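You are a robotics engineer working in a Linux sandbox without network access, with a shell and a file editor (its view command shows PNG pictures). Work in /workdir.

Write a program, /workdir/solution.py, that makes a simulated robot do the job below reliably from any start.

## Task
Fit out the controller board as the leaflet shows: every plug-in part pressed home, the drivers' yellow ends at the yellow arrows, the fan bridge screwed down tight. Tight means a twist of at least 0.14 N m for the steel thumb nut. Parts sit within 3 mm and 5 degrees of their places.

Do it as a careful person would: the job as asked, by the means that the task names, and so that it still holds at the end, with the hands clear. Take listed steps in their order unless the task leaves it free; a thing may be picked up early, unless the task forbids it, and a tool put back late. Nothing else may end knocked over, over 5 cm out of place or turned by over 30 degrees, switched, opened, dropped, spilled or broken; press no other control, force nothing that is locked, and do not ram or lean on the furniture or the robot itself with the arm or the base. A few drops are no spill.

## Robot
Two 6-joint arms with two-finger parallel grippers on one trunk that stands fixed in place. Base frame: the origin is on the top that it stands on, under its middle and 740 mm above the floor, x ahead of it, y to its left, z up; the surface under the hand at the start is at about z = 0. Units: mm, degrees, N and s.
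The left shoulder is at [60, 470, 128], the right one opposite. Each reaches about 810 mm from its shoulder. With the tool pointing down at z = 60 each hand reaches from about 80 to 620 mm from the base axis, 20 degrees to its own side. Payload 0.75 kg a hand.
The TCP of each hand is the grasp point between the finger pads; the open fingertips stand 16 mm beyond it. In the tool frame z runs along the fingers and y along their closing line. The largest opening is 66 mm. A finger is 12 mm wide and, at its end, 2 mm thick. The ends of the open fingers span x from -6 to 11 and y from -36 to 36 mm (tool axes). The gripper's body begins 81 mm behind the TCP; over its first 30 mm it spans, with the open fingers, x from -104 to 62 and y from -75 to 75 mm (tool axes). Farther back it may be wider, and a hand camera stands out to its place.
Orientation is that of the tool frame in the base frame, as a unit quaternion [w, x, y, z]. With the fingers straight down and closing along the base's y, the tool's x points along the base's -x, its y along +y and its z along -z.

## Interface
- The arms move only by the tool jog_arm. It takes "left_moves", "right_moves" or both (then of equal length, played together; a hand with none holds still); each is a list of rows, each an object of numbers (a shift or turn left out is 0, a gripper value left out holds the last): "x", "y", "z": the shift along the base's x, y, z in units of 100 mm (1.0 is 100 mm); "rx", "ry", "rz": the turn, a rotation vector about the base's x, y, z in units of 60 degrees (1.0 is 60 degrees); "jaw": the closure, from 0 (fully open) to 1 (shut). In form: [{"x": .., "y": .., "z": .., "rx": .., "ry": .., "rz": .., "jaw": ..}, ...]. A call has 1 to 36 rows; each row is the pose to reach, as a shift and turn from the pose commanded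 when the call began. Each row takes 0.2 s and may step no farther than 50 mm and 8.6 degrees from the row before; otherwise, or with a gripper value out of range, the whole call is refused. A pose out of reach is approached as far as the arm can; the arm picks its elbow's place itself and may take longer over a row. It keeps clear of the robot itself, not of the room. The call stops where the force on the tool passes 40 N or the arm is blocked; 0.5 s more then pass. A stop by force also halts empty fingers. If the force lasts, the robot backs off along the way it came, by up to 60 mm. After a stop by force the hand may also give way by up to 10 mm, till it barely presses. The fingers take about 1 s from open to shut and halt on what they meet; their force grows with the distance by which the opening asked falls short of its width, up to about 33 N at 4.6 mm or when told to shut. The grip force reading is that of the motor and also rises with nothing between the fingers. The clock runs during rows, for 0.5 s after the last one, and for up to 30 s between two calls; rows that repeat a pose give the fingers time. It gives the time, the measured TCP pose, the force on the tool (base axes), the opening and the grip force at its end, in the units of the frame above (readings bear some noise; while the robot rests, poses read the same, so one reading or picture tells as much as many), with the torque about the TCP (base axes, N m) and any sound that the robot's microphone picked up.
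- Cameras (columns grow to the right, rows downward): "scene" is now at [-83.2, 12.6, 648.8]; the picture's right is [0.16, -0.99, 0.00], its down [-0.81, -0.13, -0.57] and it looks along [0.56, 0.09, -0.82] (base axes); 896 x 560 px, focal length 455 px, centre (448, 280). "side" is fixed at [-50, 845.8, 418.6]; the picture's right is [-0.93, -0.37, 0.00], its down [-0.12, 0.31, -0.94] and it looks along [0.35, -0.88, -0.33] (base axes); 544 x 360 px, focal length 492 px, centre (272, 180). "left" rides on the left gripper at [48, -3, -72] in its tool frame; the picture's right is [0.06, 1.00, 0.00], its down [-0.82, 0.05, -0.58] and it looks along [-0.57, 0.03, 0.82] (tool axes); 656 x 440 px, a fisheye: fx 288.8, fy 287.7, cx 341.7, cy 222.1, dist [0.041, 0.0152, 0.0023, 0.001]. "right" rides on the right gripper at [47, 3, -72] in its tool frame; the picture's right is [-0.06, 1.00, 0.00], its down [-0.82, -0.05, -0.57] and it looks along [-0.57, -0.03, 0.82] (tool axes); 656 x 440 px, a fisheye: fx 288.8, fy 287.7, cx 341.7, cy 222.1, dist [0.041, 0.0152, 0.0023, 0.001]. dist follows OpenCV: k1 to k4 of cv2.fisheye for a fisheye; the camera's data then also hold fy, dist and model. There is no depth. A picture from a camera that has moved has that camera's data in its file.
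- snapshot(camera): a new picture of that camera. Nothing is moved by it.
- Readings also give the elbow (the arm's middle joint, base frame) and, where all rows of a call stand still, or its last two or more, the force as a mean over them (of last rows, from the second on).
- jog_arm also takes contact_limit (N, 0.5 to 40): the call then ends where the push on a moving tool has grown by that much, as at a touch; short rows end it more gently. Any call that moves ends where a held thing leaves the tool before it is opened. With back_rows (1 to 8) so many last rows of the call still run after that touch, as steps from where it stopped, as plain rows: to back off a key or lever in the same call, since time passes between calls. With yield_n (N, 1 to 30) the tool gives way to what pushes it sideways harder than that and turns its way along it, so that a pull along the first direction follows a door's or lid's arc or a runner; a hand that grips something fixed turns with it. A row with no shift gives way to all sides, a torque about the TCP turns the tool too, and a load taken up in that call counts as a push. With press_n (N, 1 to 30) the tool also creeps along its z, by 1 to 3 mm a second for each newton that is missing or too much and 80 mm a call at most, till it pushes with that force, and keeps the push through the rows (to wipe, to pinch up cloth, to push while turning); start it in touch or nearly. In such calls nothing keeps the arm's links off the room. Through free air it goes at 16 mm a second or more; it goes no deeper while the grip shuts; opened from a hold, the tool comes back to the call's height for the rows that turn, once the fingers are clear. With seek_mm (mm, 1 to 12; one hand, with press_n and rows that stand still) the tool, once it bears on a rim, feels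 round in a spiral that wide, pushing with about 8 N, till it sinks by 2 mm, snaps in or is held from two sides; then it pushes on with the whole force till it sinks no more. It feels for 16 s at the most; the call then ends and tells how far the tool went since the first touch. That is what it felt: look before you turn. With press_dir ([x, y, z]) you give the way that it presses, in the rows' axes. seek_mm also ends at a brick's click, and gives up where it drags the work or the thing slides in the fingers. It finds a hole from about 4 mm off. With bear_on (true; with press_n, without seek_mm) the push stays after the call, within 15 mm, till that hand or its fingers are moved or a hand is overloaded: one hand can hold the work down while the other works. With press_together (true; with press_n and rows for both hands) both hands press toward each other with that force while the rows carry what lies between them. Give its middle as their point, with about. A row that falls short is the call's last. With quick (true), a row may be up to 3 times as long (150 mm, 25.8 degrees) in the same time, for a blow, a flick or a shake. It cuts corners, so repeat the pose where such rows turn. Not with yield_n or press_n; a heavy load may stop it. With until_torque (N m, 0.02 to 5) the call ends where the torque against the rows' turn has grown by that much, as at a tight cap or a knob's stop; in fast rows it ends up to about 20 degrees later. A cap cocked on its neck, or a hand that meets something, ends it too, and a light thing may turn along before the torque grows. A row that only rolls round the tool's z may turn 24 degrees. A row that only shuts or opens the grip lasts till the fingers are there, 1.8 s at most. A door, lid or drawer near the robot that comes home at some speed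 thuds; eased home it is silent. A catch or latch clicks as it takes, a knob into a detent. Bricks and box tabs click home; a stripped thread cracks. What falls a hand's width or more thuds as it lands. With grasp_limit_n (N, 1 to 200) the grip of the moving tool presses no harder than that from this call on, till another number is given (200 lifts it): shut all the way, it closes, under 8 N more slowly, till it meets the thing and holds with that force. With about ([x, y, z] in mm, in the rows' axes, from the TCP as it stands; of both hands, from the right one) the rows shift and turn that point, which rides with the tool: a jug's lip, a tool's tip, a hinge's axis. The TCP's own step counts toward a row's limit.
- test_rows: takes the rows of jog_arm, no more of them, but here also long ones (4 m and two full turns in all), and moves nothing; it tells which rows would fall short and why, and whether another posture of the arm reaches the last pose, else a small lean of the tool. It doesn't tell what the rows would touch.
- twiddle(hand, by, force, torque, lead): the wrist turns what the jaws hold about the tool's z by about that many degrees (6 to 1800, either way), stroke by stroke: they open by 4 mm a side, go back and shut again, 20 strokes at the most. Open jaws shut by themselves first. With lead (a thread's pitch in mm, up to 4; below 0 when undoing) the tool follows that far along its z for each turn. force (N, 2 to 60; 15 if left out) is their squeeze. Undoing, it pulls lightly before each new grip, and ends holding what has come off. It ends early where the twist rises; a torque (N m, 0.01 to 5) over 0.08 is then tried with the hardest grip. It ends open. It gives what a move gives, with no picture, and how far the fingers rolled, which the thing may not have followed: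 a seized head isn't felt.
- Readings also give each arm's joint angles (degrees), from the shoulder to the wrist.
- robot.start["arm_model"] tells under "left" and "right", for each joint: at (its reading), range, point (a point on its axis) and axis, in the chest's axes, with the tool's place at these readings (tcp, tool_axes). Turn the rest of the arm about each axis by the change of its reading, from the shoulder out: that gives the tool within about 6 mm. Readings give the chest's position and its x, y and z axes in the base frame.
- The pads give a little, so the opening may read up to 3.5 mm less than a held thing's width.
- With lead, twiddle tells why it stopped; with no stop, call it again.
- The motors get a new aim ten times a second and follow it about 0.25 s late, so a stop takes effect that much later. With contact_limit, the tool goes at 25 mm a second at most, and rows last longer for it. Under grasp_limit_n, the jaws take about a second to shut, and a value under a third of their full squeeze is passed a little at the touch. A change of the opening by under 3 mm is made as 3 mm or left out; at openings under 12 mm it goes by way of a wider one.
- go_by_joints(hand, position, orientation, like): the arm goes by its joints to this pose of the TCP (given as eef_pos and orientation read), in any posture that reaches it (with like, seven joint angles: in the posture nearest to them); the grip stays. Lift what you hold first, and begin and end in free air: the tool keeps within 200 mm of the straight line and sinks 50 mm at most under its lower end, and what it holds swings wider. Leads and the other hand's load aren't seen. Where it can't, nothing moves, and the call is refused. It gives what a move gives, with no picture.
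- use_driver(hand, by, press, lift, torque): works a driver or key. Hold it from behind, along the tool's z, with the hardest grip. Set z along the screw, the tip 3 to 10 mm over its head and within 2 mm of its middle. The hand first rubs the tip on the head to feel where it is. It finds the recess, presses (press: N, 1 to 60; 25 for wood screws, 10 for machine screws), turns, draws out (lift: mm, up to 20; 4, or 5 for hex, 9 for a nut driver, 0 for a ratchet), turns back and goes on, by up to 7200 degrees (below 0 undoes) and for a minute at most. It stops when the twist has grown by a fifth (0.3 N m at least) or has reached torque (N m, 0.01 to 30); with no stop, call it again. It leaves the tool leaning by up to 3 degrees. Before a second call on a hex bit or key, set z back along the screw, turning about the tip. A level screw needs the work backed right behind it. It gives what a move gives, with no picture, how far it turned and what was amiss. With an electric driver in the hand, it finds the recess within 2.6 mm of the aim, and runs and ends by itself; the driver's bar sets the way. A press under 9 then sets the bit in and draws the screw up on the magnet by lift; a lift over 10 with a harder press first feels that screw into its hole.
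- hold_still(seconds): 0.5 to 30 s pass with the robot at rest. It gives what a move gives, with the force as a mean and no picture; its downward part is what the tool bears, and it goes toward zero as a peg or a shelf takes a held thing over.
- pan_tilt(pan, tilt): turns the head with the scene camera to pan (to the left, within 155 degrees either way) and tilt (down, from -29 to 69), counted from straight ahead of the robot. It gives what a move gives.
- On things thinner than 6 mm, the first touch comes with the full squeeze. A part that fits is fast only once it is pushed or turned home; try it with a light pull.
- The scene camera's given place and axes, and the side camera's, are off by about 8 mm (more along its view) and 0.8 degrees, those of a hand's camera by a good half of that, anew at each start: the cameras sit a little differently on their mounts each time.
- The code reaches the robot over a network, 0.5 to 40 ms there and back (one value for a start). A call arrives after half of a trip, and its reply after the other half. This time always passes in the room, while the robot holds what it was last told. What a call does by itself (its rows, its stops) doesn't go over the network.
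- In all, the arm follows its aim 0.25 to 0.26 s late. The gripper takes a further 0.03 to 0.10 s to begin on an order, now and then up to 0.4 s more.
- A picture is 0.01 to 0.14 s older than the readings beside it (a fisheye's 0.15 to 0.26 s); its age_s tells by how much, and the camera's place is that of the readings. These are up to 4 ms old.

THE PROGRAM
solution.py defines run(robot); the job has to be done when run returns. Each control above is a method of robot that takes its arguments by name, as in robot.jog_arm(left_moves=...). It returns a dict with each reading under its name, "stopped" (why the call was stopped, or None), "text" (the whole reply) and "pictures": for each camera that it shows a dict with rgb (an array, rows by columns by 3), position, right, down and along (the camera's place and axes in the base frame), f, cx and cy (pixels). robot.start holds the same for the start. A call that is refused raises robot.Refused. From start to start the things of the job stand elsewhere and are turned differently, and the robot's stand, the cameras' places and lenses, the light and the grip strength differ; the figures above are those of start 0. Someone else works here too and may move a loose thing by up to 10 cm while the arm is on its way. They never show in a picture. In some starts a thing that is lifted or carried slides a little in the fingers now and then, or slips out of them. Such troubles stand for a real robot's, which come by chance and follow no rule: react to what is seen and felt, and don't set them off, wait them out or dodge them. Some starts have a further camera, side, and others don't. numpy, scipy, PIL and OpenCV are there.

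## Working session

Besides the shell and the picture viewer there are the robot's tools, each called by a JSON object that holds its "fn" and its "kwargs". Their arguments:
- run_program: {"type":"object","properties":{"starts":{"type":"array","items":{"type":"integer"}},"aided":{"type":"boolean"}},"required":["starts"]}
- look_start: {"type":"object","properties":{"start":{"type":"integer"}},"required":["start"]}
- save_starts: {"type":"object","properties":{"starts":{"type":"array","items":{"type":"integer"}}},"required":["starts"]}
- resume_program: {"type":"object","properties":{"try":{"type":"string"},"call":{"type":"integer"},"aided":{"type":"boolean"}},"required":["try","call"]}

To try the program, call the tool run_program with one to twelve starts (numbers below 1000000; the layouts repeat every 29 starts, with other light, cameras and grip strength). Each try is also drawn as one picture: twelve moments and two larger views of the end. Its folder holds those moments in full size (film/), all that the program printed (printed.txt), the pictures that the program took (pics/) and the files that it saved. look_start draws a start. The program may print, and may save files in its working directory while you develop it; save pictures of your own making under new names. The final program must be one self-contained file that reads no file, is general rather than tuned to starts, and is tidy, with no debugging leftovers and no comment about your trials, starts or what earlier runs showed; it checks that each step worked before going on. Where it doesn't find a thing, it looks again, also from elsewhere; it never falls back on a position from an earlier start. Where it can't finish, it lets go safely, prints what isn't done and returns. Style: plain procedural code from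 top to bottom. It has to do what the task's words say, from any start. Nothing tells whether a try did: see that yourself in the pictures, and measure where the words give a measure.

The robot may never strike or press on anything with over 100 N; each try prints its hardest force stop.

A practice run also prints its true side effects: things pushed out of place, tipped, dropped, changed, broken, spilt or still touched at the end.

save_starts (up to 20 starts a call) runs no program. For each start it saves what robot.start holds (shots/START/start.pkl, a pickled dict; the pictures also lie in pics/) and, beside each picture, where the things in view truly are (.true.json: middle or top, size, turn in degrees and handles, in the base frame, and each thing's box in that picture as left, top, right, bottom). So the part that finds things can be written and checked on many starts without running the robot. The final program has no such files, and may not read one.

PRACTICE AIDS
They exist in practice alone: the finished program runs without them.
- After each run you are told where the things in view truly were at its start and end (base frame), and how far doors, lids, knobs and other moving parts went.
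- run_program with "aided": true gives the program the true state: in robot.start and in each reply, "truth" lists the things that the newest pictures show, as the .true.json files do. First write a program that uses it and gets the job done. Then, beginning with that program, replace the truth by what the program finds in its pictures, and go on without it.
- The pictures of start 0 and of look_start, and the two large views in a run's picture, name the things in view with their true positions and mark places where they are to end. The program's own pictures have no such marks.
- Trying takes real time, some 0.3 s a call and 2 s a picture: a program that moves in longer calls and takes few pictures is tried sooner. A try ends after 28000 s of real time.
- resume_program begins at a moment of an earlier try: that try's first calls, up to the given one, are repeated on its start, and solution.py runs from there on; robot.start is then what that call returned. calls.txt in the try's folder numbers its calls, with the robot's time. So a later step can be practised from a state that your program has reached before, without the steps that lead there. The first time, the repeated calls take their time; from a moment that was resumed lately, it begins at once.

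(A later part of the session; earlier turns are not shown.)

```bash
cd /workdir && cat src/h_move.py src/j_travel.py src/g_look.py
```

```text
# ---------------------------------------------------------------- moving the arms

TIP = np.array([3.2, 0, 16.3])
ROW_MM, ROW_DEGREES, ROW_COUNT = 46, 8.2, 36


def take_reply(job, reply):
    job.reply = reply
    for arm in job.arms.values():
        readings = np.delete(reply[arm.hand + "_joint angles"], 2)
        arm.joints = joints_for(arm, read_tool(reply, arm.hand), arm.senses * readings + arm.zeros)
        arm.gap = reply[arm.hand + "_finger_gap"]
    return reply


def between(first, last, share):
    return nudged(first, share * step_between(first, last))


def play(job, arm, commands, jaw=None, **options):
    """Sends commanded poses as rows, split where they step too far. Returns the last reply."""
    poses = [arm.command]
    for command in commands:
        first = poses[-1]
        count = int(max(distance(first, command) / ROW_MM, angle_between(first, command) / ROW_DEGREES)) + 1
        poses += [between(first, command, k / count) for k in range(1, count + 1)]
    arm.jaw = arm.jaw if jaw is None else jaw
    for first in range(1, len(poses), ROW_COUNT):
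        batch = poses[first:first + ROW_COUNT]
        steps = [step_between(arm.command, command) / np.repeat([100, np.radians(60)], 3) for command in batch]
        rows = [dict(zip(("x", "y", "z", "rx", "ry", "rz"), step.tolist())) for step in steps]
        if jaw is not None:
            rows[0]["jaw"] = float(jaw)
        reply = take_reply(job, job.robot.jog_arm(**{arm.hand + "_moves": rows}, **options))
        arm.command = batch[-1]
        if reply["stopped"] or "press_n" in options:
            log(job, "stop", arm.hand, reply["stopped"], reply[arm.hand + "_contact_force"])  # dev
            rejoin(job, arm)
            return reply
    return reply


def resting_command(arm):
    """The command at which the joints have no pull to leave their places."""
    return chain(arm, arm.joints + arm.leads[:, 0])[0]


def send_joints(job, arm, aim):
    """Asks for a move by the joints. Returns the reply, or None if the robot refuses it."""
    command = chain(arm, aim)[0]
    x, y, z, w = Rotation.from_matrix(command[:3, :3]).as_quat()
    try:
        reply = job.robot.go_by_joints(hand=arm.hand, position=command[:3, 3].tolist(), orientation=[w, x, y, z],
                                       like=np.insert(arm.senses * (aim - arm.zeros), 2, 0).tolist())
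    except job.robot.Refused:
        return None
    arm.command, arm.in_step = (read_tool(reply, arm.hand), False) if reply["stopped"] else (command, True)
    return take_reply(job, reply)


def rejoin(job, arm):
    """Makes the commanded pose a known one again after a stop."""
    if not send_joints(job, arm, arm.joints + arm.leads[:, 0]):
        arm.command, arm.in_step = read_tool(job.reply, arm.hand), False


def swing(job, arm, joints, rest=True):
    """Moves by the joints, or by rows along the same way where that is refused. Returns whether it got there."""
    first = arm.joints
    sides = np.sign(joints - first) * (np.abs(joints - first) > 0.3)
    reply = send_joints(job, arm, joints + arm.leads[:, 0] + sides * arm.leads[:, 1])
    if reply is None:
        reply = drive(job, arm, np.linspace(first, joints, int(np.abs(joints - first).max() / 4) + 2)[1:])
    elif rest and not reply["stopped"]:
        reply = play(job, arm, [chain(arm, joints + arm.leads[:, 0])[0]])
        learn_leads(arm, first, joints, sides * (np.abs(joints - first) > 3), 0.2)
    if reply["stopped"]: log(job, "swing stopped", arm.hand, reply["stopped"])  # dev
    return not reply["stopped"]


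def learn_leads(arm, first, wanted, sides, noise=0.08):
    """Updates, for each joint, how far it sags and how far friction holds it back."""
    for joint, side in enumerate(sides):
        doubt = arm.lead_doubts[joint]
        doubt += np.diag([0.3, 0.1]) ** 2 * min(1, 0.01 + np.abs(wanted - first).max() / 90) * FRICTION[joint]
        if side:
            along = np.array([1, side])
            gain = doubt @ along / (along @ doubt @ along + noise ** 2)
            arm.leads[joint] += gain * np.clip(wanted[joint] - arm.joints[joint], -1, 1)
            doubt -= np.outer(gain, along @ doubt)


def drive(job, arm, path, jaw=None, holds=2, touching=False, **options):
    """Takes the joints along a path of readings, aiming each past its friction, and lets them rest at the end."""
    first = arm.joints
    aims, last, sides = [], first, np.zeros(6)
    for joints in path:
        moved = np.abs(joints - last) > 0.025
        sides, last = np.where(moved, np.sign(joints - last), sides), np.where(moved, joints, last)
        aims.append(joints + arm.leads[:, 0] + sides * arm.leads[:, 1])
    aims += aims[-1:] * holds + [path[-1] + arm.leads[:, 0]]
    reply = play(job, arm, [chain(arm, aim)[0] for aim in aims], jaw, **options)
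    if arm.in_step and holds and not touching and not reply["stopped"]:
        learn_leads(arm, first, path[-1], sides)
    return reply


def line_path(arm, joints, tool, step):
    """Joint readings that take the tool straight from where it is at joints to a pose."""
    first, path = tool_at(arm, joints), [joints]
    count = int(max(distance(first, tool) / step, angle_between(first, tool) / 7)) + 1
    for k in range(1, count + 1):
        path.append(joints_to(arm, between(first, tool, k / count), path[-1]))
    return path[1:]


def tip_miss(arm, tool):
    return carry(tool_at(arm), TIP) - carry(tool, TIP)


def settle(job, arm, tool, within, tries=4):
    """Brings the fingertips to a pose to within so many mm, by small corrections."""
    for _ in range(tries):
        open("settle.txt", "a").write("%s %d %.2f %s dq %s leads %s\n" % (arm.hand, _, norm(tip_miss(arm, tool)), tip_miss(arm, tool), joints_to(arm, tool, arm.joints) - arm.joints, arm.leads.T.ravel()))  # dev
        if norm(tip_miss(arm, tool)) < within and angle_between(tool_at(arm), tool) < 0.5 + within / 2:
            break
        drive(job, arm, line_path(arm, arm.joints, tool, 6))


def glide(job, arm, tool, step=12, **options):
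    """Takes the tool along a straight line, so many mm a row."""
    return drive(job, arm, line_path(arm, arm.joints, tool, step), **options)


def set_jaws(job, arm, opening):
    if arm.jaw != 1 - opening / FULL_GAP:
        play(job, arm, [arm.command], 1 - opening / FULL_GAP)


# ---------------------------------------------------------------- getting from place to place

UPRIGHT_WRIST = np.array([0, 0, 0, 0, 60, 0])


def obstacle(solids, place):
    return Record(kind="obstacle", pose=place, shape=Record(firm=solids, bulk=planes_of(solids)))


def surroundings(job, board):
    """What the hands keep away from without looking: the robot itself and all that lies beside the board's work place."""
    robot = [cylinder(0, 0, 52, (0, 16), "black"), cylinder(0, 0, 36, (0, 900), "black")]
    for arm in job.arms.values():
        robot += [cylinder(*arm.shoulder[:2], 104, (0, 25), "black"), cylinder(*arm.shoulder[:2], 80, (0, 200), "black")]
    cloth = loft(block(-30, -445, 340, 310, (0, 0), "paper").lower, block(-30, -460, 300, 280, (42, 42), "paper").lower, "paper")
    beside = [cloth, box((-200, 222), (365, 600), (0, 130), "paper")]
    return [obstacle(robot, np.eye(4)), obstacle(beside, board), obstacle(leaflet_solids(), board @ shift(192, 450, 0))]


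def room_maps(job, *without):
    things = [thing for thing in job.things if not any(thing is other for other in without)]
    return relief([*job.surroundings, *things] + [job.board] * (job.board is not None))


def carried_points(arm):
    return carry(arm.held.in_hand, arm.held.shape.edges.points[::6]) if arm.held else np.zeros((0, 3))


def way_is_clear(job, arm, maps, stops):
    """Whether the hand passes over all things and by the other hand, going by its joints from stop to stop."""
    path = np.concatenate([np.linspace(a, b, int(np.abs((b - a) / [2, 2, 2, 4, 4, 8]).max()) + 2) for a, b in zip(stops, stops[1:])])
    tools = np.array([model_camera(arm, joints)[0] for joints in path]) @ arm.grip
    other = other_arm(job, arm)
    rooms = np.minimum(hand_headroom(maps, tools, arm.gap, carried_points(arm)), bodies_apart(tool_at(other), tools) - 10)
    near = norm(tools[:, :3, 3] - tool_at(other)[:3, 3], axis=1) < 160
    if near.any():
        rooms[near] = np.minimum(rooms[near], hands_apart(tool_at(other), other.gap, tools[near], np.full(near.sum(), arm.gap), 100) - 14)
    leaving = norm(tools[:, :3, 3] - tools[0, :3, 3], axis=1) < 25
    return (rooms > np.where(leaving, min(rooms[0] - 2, 3), 3)).all()


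def route(job, arm, maps, goal):
    """Stops on a clear way to these joints, or None. The shoulder lifts the arm as far as is needed."""
    for rises in sorted(itertools.product((0, 5, 10, 18, 30), repeat=2), key=sum):
        stops = [joints - rise * np.eye(6)[1] for joints, rise in zip((arm.joints, goal), rises) if rise] + [goal]
        if way_is_clear(job, arm, maps, [arm.joints, *stops]):
            return stops


def travel(job, arm, maps, goal):
    """Takes an arm to these joints by a clear way, sending the other one home if it is in the way."""
    stops, other = route(job, arm, maps, goal), other_arm(job, arm)
    if stops is None and not other.held and np.abs(other.joints - other.home).max() > 5:
        go_home(job, other, maps)
        stops = route(job, arm, maps, goal)
    return stops is not None and follow(job, arm, stops)


def follow(job, arm, stops):
    return all(swing(job, arm, joints, rest=joints is stops[-1]) for joints in stops)


def go_home(job, arm, maps):
    stops = route(job, arm, maps, arm.home)
    return stops is not None and follow(job, arm, stops)


def viewing_poses(arm, target, reach, headings, slopes, raised=15):
    """The tool poses at which the camera sees target from this far, raised degrees above the picture's middle.

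    It looks toward each heading (degrees about z), each slope (degrees) away from straight down."""
    turns = np.array([turn_about(Z, heading) @ turn_about(Y, -slope) @ frame(-Z, Y) for heading in headings for slope in slopes])
    return np.array([pose(turn @ turn_about(X, -raised), target - reach * turn[:, 2]) for turn in turns]) @ arm.grip


def look_at(job, arm, maps, target, reach, heading, slope=20, leeway=40):
    """A view of target from about this side, or None if the hand cannot get there."""
    turns, leans = np.linspace(-leeway, leeway, 2 * (leeway // 20) + 1), np.array([0, -8, 8, -16, 16, 26])
    tools = viewing_poses(arm, target, reach, heading + turns, slope + leans)
    joints = joints_to(arm, tools, UPRIGHT_WRIST)
    costs = np.add.outer(np.abs(turns), 1.5 * np.abs(leans)).ravel()
    costs[(joint_room(arm, joints) < 3) | (hand_headroom(maps, tools, arm.gap, carried_points(arm)) < 8)] = np.inf
    for index in np.argsort(costs)[:3]:
        if costs[index] < np.inf and travel(job, arm, maps, joints[index]):
            return look(job, arm)


# ---------------------------------------------------------------- taking pictures with the hands

@functools.cache
def field_of_view(height, width, x, y, radius):
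    rows, columns = np.indices((height, width))
    inside = (np.minimum(rows, height - 1 - rows) > 2) & (np.minimum(columns, width - 1 - columns) > 2)
    return (inside & (np.hypot(columns - x, rows - y) < radius)).astype(np.float32)


def make_view(picture, camera):
    """A picture with its colours balanced on the mat."""
    lens = Record(focal=np.array([picture["f"], picture.get("fy", picture["f"])]),
                  centre=np.array([picture["cx"], picture["cy"]]), dist=picture.get("dist"))
    image = picture["rgb"].astype(np.float32)
    field = field_of_view(*image.shape[:2], *lens.centre, np.inf if lens.dist is None else 1.11 * lens.focal[0])
    valid = field > 0
    mat = (mat_mask(image) > 0) & valid
    gains = PAINT_COLOURS[0] / np.median(image[mat], 0) if mat.sum() > 3000 else np.ones(3)
    noise = 1.5 * np.median(np.abs(image - blur(image, 1.0))[valid]) * gains.mean()
    balanced = (image * gains).astype(np.float32)
    return Record(lens=lens, pose=camera, valid=field, fingers=[], grain=0.3 + 0.03 * noise,
                  smooth=cv2.convertScaleAbs(blur(balanced, 0.55 + 0.08 * noise)), sharp=blur(balanced, 0.5))


def edges_met(view, thing):
    edges = visible_edges(view, thing, [])
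    return np.mean(edge_terms(view, thing.pose, edges, 2)[1]) if len(edges.index) > 30 else 0


def locate(view, doubt, origin, board, others):
    """Corrects a view's pose, known to within doubt, by the grid and the board. Returns what they tell of it."""
    guess, prior = view.pose, inverse(doubt)
    marks = grid_marks(view)
    spread = np.sqrt(np.trace(doubt[3:, 3:]) / 3)
    if spread > 0.009 and len(marks.rays) > 25:
        view.pose, lines = grid_lock(view, marks, 1.2 * spread)
        step = step_between(guess, view.pose)
        likely = doubt[:2, 2:] @ np.linalg.solve(doubt[2:, 2:], step[2:])
        view.pose[:2, 3] += likely + (origin - lines - likely + GRID_PITCH / 2) % GRID_PITCH - GRID_PITCH / 2
        if board is not None:
            view.pose = max((shift(x, y, 0) @ view.pose for x in (0, -GRID_PITCH, GRID_PITCH) for y in (0, -GRID_PITCH, GRID_PITCH)),
                            key=lambda camera: edges_met(Record(**{**vars(view), "pose": camera}), board))
        marks = grid_marks(view)
    for number, reach in enumerate((8, 5, 3, 2, 1.5, 1.2)):
        misses, moves = grid_terms(view.pose, marks, origin)
        weights = marks.strengths * tapered(misses, 1.2 * reach) / 0.5 ** 2
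        view.marks_met = np.sum(np.abs(misses) < 1), len(misses)
        matrix, pull = moves.T * weights @ moves, -moves.T * weights @ misses
        if board is not None and number > 1:
            if number % 2 == 0:
                edges = visible_edges(view, board, others)
            if len(edges.index) > 10:
                misses, weights, moves = edge_terms(view, board.pose, edges, reach)
                moves[:, 3:] += np.cross(board.pose[:3, 3] - view.pose[:3, 3], moves[:, :3])
                weighted = moves.T * weights * tapered(misses, 1.2 * reach) / 0.7 ** 2
                matrix, pull = matrix + weighted @ moves, pull - weighted @ misses
        view.pose = nudged(view.pose, np.linalg.solve(matrix + prior, pull + prior @ step_between(view.pose, guess)))
    return matrix


def look(job, arm):
    """A picture of a hand's camera, with the camera's true pose. The arm's model learns from it."""
    picture = job.robot.snapshot(camera=arm.hand)["pictures"][arm.hand]
    arm.joints = joints_for(arm, read_camera(picture) @ inverse(arm.mount), arm.joints)
    camera, moves = model_camera(arm, arm.joints)
    view = make_view(picture, camera)
    view.hand, view.gap, view.joints, view.picture = arm.hand, arm.gap, arm.joints, picture  # dev
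    view.fingers = fingers_at(camera @ arm.grip, arm.gap)
    if job.grid is None:
        view.pose, job.grid = grid_lock(view, grid_marks(view), 0.06)
    doubt = moves @ arm.doubt @ moves.T + np.diag((1.5 * MODEL_NOISE) ** 2)
    certainty = locate(view, doubt, job.grid, job.board, job.things + in_hands(job, arm))
    met, count = view.marks_met
    view.located = met > 0.6 * count and np.linalg.eigvalsh(certainty * np.outer(MODEL_NOISE, MODEL_NOISE))[0] > 0.5
    if met <= 0.6 * count:
        view.pose = tool_at(arm) @ inverse(arm.grip)
    if view.located:
        sighting = Record(joints=arm.joints, pose=view.pose, certainty=inverse(inverse(certainty) + np.diag(MODEL_NOISE ** 2)))
        arm.sightings = arm.sightings[:20] + arm.sightings[20:][-30:] + [sighting]
        calibrate(arm, 3 if len(arm.sightings) < 8 else 1)
        camera = model_camera(arm, arm.joints)[0]
    arm.fix = Record(camera=camera, step=step_between(camera, view.pose))
    view.tool = view.pose @ arm.grip
    view.fingers = fingers_at(view.tool, arm.gap)
    return view


def other_arm(job, arm):
    return job.arms["left" if arm.hand == "right" else "right"]


def in_hands(job, arm):
    """The other hand's fingers and what either hand holds, where they now are."""
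    other = other_arm(job, arm)
    held = [make_thing(one.held.kind, tool_at(one) @ one.held.in_hand) for one in (arm, other) if one.held]
    return fingers_at(tool_at(other), other.gap) + held


def find_fingers(arm, views):
    """Measures where the fingers are in the camera's frame, from their outline in some views."""
    tool = inverse(true_mount(arm))
    prior = np.diag(np.repeat([1.0, 0.006], 3) ** -2)
    first = tool
    for reach in (6, 4, 3, 2, 1.5):
        matrix, pull = prior, prior @ step_between(tool, first)
        for view in views:
            level = Record(**{**vars(view), "pose": shift(0, 0, 500), "fingers": []})
            for finger in fingers_at(level.pose @ tool, view.gap):
                edges = visible_edges(level, finger, [])
                misses, weights, moves = edge_terms(level, finger.pose, edges, reach)
                moves[:, 3:] += np.cross(finger.pose[:3, 3] - level.pose[:3, 3] - tool[:3, 3], moves[:, :3])
                outline = (edges.own.sum(0) == 1) & (edges.points[:, 2] > -25)
                weighted = moves.T * weights * outline * tapered(misses, 1.2 * reach) / len(views)
                matrix, pull = matrix + weighted @ moves, pull + weighted @ misses
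        tool = nudged(tool, np.linalg.solve(matrix, pull))
    arm.grip = tool
```

```bash
cd /workdir && for s in 0 1 2 3 4 6 7 8; do echo $s $(stat -c %y runs/029_start$s/survey.pkl | cut -c12-19) $(stat -c %y runs/029_start$s/log.txt| cut -c12-19) $(tail -1 runs/029_start$s/log.txt | cut -d' ' -f1) $(grep -c snapshot runs/029_start$s/calls.txt); done; du -sh runs; df -h /workdir | tail -1
cat > ins.py <<'EOF'
import sys,re,glob
def nums(s): return [float(x) for x in re.findall(r'-?\d+\.?\d*(?:e-?\d+)?',s)]
for f in sorted(glob.glob('/workdir/runs/%s_start*/log.txt'%sys.argv[1])):
    kind='';line=''
    for l in open(f):
        p=l.split(' ',1)[1].strip() if ' ' in l else ''
        if p.startswith('=== task'): kind=' '.join(p.split()[3:])
        if len(sys.argv)>2 and not re.search(sys.argv[2],kind): continue
        if p.startswith('goal slant'):
            if line: print(line)
            line='%s %-6s s%s'%(f.split('start')[1].split('/')[0],kind[:6],p.split()[2])
        elif p.startswith('lowered'): n=nums(p); line+=' L(%.1f,%.1f,%.1f)'%tuple(n[1:4])
        elif p.startswith('looked'): n=nums(p); line+=' S(%.1f,%.1f,%.1f)'%tuple(n[:3])
        elif p.startswith('push '): n=nums(p); line+=' %.1f@%.0f'%(n[3],n[6])
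        elif p.startswith('lifted'): line+=' LIFT'
        elif p.startswith('left true'): line+=' left z%s t%s'%(nums(p)[2],nums(p)[4])
        elif p.startswith('press '): n=nums(p); line+=' p%.1f@%.0f'%(n[3],n[6])
        elif p.startswith('SEAT'): n=nums(p); line+=' SEAT up%.1f t%.0f'%(n[2],n[3])
    print(line)
EOF
python3 ins.py 029 'stick|relay|fuse'
```

```text
0 13:08:24 14:09:15 3460/2380/352 556
1 13:08:24 13:55:07 2636/1839/178 378
2 13:08:36 14:04:56 3113/2288/329 541
3 13:08:21 13:55:28 2600/1787/188 381
4 13:07:58 14:00:24 2980/2126/215 448
6 13:08:36 13:57:31 2765/1939/225 410
7 13:08:37 14:15:30 3486/2700/407 672
8 13:08:35 13:58:41 2824/1930/212 414
4.3G	runs
/dev/vda        252G  6.5G   75G   8% /
0 blue f s1 L(0.7,-1.2,5.8) S(-5.5,2.1,-1.0) LIFT
0 blue f s2 L(1.0,-0.3,5.6) S(0.3,-0.4,-0.1) -0.5@6 -1.1@10 left z25.0 t0.0 p0.3@15 p0.2@17 p0.1@28 SEAT up0.1 t1
0 red fu s0 L(0.7,-0.5,6.1) S(0.1,-0.2,2.7) 2.3@10 2.2@15 1.4@20 LIFT
0 red fu s1 L(0.6,-0.0,5.1) S(0.5,-0.8,3.0) 2.0@18 1.7@17 0.5@18 left z27.0 t1.0 p1.4@11 p0.7@16 p0.3@23 SEAT up0.6 t3
0 relay  s1 L(0.3,-0.8,6.5) S(0.7,-2.8,3.3) 3.0@11 3.0@16 2.8@18 LIFT
0 relay  s4 L(-0.2,0.0,7.4) S(1.0,-1.1,3.4) 2.8@15 2.6@18 2.1@19 left z34.0 t1.0 p4.0@17 p2.8@20 p1.8@28 SEAT up1.9 t6 p1.8@12 p1.1@20 p1.0@29 SEAT up0.9 t4
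0 memory s14 L(1.1,-0.6,8.0) S(0.8,-1.4,4.0) 3.5@18 3.2@18 2.4@21 LIFT
0 memory s12 L(0.8,-1.0,8.1) S(0.5,-1.3,3.9) 3.6@10 3.4@17 2.3@24 left z38.0 t3.0 p4.2@13 p3.8@23 p3.4@28 SEAT up3.3 t4 p3.7@15 p3.0@22 p2.4@28 SEAT up2.5 t6 p2.9@12 p2.2@26 p2.1@30 SEAT up1.7 t5
1 blue f s1 L(-0.9,-0.5,6.0) S(0.1,-0.2,-0.1) 0.2@11 0.1@20 left z25.0 t1.0 p0.6@9 p0.5@22 p0.5@26 SEAT up-0.1 t1
1 red fu s1 L(-0.5,-0.4,6.5) S(-0.6,0.5,2.7) 3.3@15 1.4@16 0.2@22 left z25.0 t2.0 p0.9@14 p0.9@19 p0.9@28 SEAT up-0.1 t0
1 relay  s2 L(-0.1,0.0,7.2) S(-0.7,-0.6,3.4) 3.7@15 3.7@18 3.5@24 LIFT
1 relay  s1 L(0.3,-0.2,7.0) S(0.6,-1.1,3.0) 3.3@14 3.1@18 1.3@20 left z33.0 t0.0 p2.7@12 p2.0@20 p1.0@26 SEAT up0.0 t0
1 memory s1 L(0.1,0.9,7.5) 3.1@17 3.0@18 0.2@19 left z35.0 t1.0 p0.6@12 p0.7@16 p0.8@24 SEAT up-0.0 t1
2 blue f s3 L(-0.1,-0.8,5.1) S(-0.2,0.1,1.9) 2.0@10 1.9@18 1.8@18 left z28.0 t3.0 p3.5@18 p2.4@21 p1.0@22 SEAT up0.8 t3
2 red fu s2 L(-0.1,-0.7,6.1) S(0.8,0.1,2.7) 2.5@14 2.0@16 -0.0@16 left z26.0 t1.0 p1.2@11 p0.7@15 p0.5@27 SEAT up0.3 t0
2 relay  s1 L(0.4,-0.9,6.7) S(0.5,0.4,3.2) 3.3@12 3.2@18 2.6@20 LIFT left z36.0 t17.0 p-2.7@3
2 memory s2 L(-0.0,0.1,8.7) S(0.6,-1.1,3.9) 3.9@10 3.8@15 0.8@15 left z35.0 t0.0 p0.6@8 p0.5@21 p0.5@26 SEAT up0.1 t1
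3 blue f s1 L(-0.1,-0.6,6.0) S(0.0,-0.3,0.8) -0.1@8 -0.6@13 left z25.0 t1.0 p0.9@10 p0.9@17 p0.8@25 SEAT up0.2 t1
3 red fu s1 L(0.9,-0.1,5.3) S(0.0,0.2,1.2) 1.4@12 0.4@13 left z26.0 t1.0 p1.6@12 p0.6@19 p0.6@35 SEAT up0.5 t2
3 relay  s3 L(-0.5,0.4,6.2) S(-0.3,0.4,3.6) 3.4@14 3.2@21 0.5@19 left z31.0 t1.0 p1.1@17 p1.0@20 p0.7@30 SEAT up0.0 t1
3 memory s0 L(0.2,-0.1,8.7) S(0.1,0.1,3.0) 2.8@13 -0.0@15 left z35.0 t0.0 p1.2@18 p1.1@23 p1.1@25 SEAT up0.1 t1
4 blue f s1
4 blue f s0 L(-0.1,-1.0,5.1) S(-0.4,-1.3,-0.2) -0.4@8 -0.3@13 left z26.0 t6.0 p0.9@15 p0.5@22 p0.5@26 SEAT up0.0 t0
4 red fu s1 L(-0.1,-0.1,6.3) S(0.6,0.1,3.7) 2.6@14 1.3@15 1.2@22 left z25.0 t0.0 p0.9@15 p0.9@23 p0.9@33 SEAT up0.2 t1
4 relay  s1 L(-0.6,1.1,8.0) S(0.1,1.0,3.5) 3.6@15 3.4@20 0.9@22 left z32.0 t2.0 p1.7@13 p1.3@17 p1.3@24 SEAT up0.3 t1
4 memory s0 L(0.4,0.6,9.2) S(0.3,-0.4,4.2) 4.2@21 3.9@22 0.1@24 left z35.0 t0.0 p0.6@17 p0.6@24 p0.6@26 SEAT up0.1 t0
6 blue f s3 L(0.7,-2.2,5.8) S(-0.5,0.0,2.1) 1.9@14 1.5@16 -0.8@21 left z25.0 t2.0 p0.8@10 p0.3@24 p0.4@29 SEAT up0.1 t1
6 red fu s1 L(0.1,0.4,5.2) S(-0.4,-0.5,1.1) 0.4@10 0.4@14 left z27.0 t1.0 p2.1@10 p0.8@16 p0.4@23 SEAT up0.7 t1
6 relay  s1 L(0.9,0.4,6.6) S(-0.3,-0.5,3.9) 3.6@14 3.5@18 3.1@25 LIFT
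6 relay  s1 L(0.0,0.8,6.8) S(0.1,0.5,2.9) 2.5@12 2.4@19 2.2@22 left z34.0 t2.0 p4.1@14 p2.7@23 p2.3@29 SEAT up2.0 t6 p2.7@10 p1.8@20 p1.4@30 SEAT up0.9 t4
6 memory s0 L(0.3,-0.4,8.1) S(0.1,-0.3,3.4) 3.2@10 3.2@15 0.0@22 left z35.0 t0.0 p0.6@9 p0.7@19 p0.7@33 SEAT up-0.1 t1
7 blue f s0 L(0.4,-1.1,5.9) S(-0.2,-0.2,2.2) 2.3@15 2.1@18 -0.8@21 left z25.0 t1.0 p0.5@10 p0.5@25 p0.5@31 SEAT up0.1 t1
7 red fu s2 L(-1.1,-0.3,5.0) S(-0.6,-0.2,0.6) 0.6@7 0.6@12 left z28.0 t2.0 p3.4@15 p1.5@17 p0.2@30 SEAT up0.2 t1
7 relay  s2 L(0.8,0.0,7.3) S(-0.6,-1.2,3.3) 3.3@13 3.3@18 2.9@22 LIFT left z35.0 t2.0 p4.7@18 p3.7@22 p1.1@24 SEAT up0.7 t4 p1.3@9 p1.2@19 p0.9@23 SEAT up0.0 t1
7 memory s1 L(0.2,1.1,7.9) S(-0.1,0.5,0.6) 1.0@8 0.4@15 left z35.0 t0.0 p0.7@10 p0.7@21 p0.7@26 SEAT up0.1 t0
8 blue f s2 L(-0.6,-0.2,6.6) S(-0.2,-0.1,0.7) 1.0@10 0.9@16 0.9@25 left z25.0 t1.0 p0.8@14 p0.8@20 p0.8@28 SEAT up0.1 t1
8 red fu s0 L(-0.2,-1.3,6.6) S(0.2,0.5,1.0) 1.1@12 0.4@17 left z25.0 t3.0 p1.0@10 p0.8@20 p0.9@30 SEAT up0.2 t1
8 relay  s1 L(0.6,-0.9,7.6) S(-0.4,-1.7,3.8) 3.9@14 3.4@19 3.1@26 LIFT
8 relay  s2 L(0.0,-0.3,6.7) S(0.8,-0.5,3.1) 3.4@14 3.4@18 1.5@20 left z33.0 t0.0 p3.2@14 p1.2@22 p1.1@29 SEAT up0.2 t1
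8 memory s1 L(-0.3,0.1,7.4) 2.4@10 1.7@16 0.0@22 left z35.0 t1.0 p6.4@20 p5.3@25 p3.8@27 SEAT up7.9 t50
8 memory s1 L(0.6,0.1,7.4) 2.4@13 1.3@17 0.3@25 left z35.0 t1.0 p0.9@15 p0.9@19 p0.9@28 SEAT up0.1 t0
```

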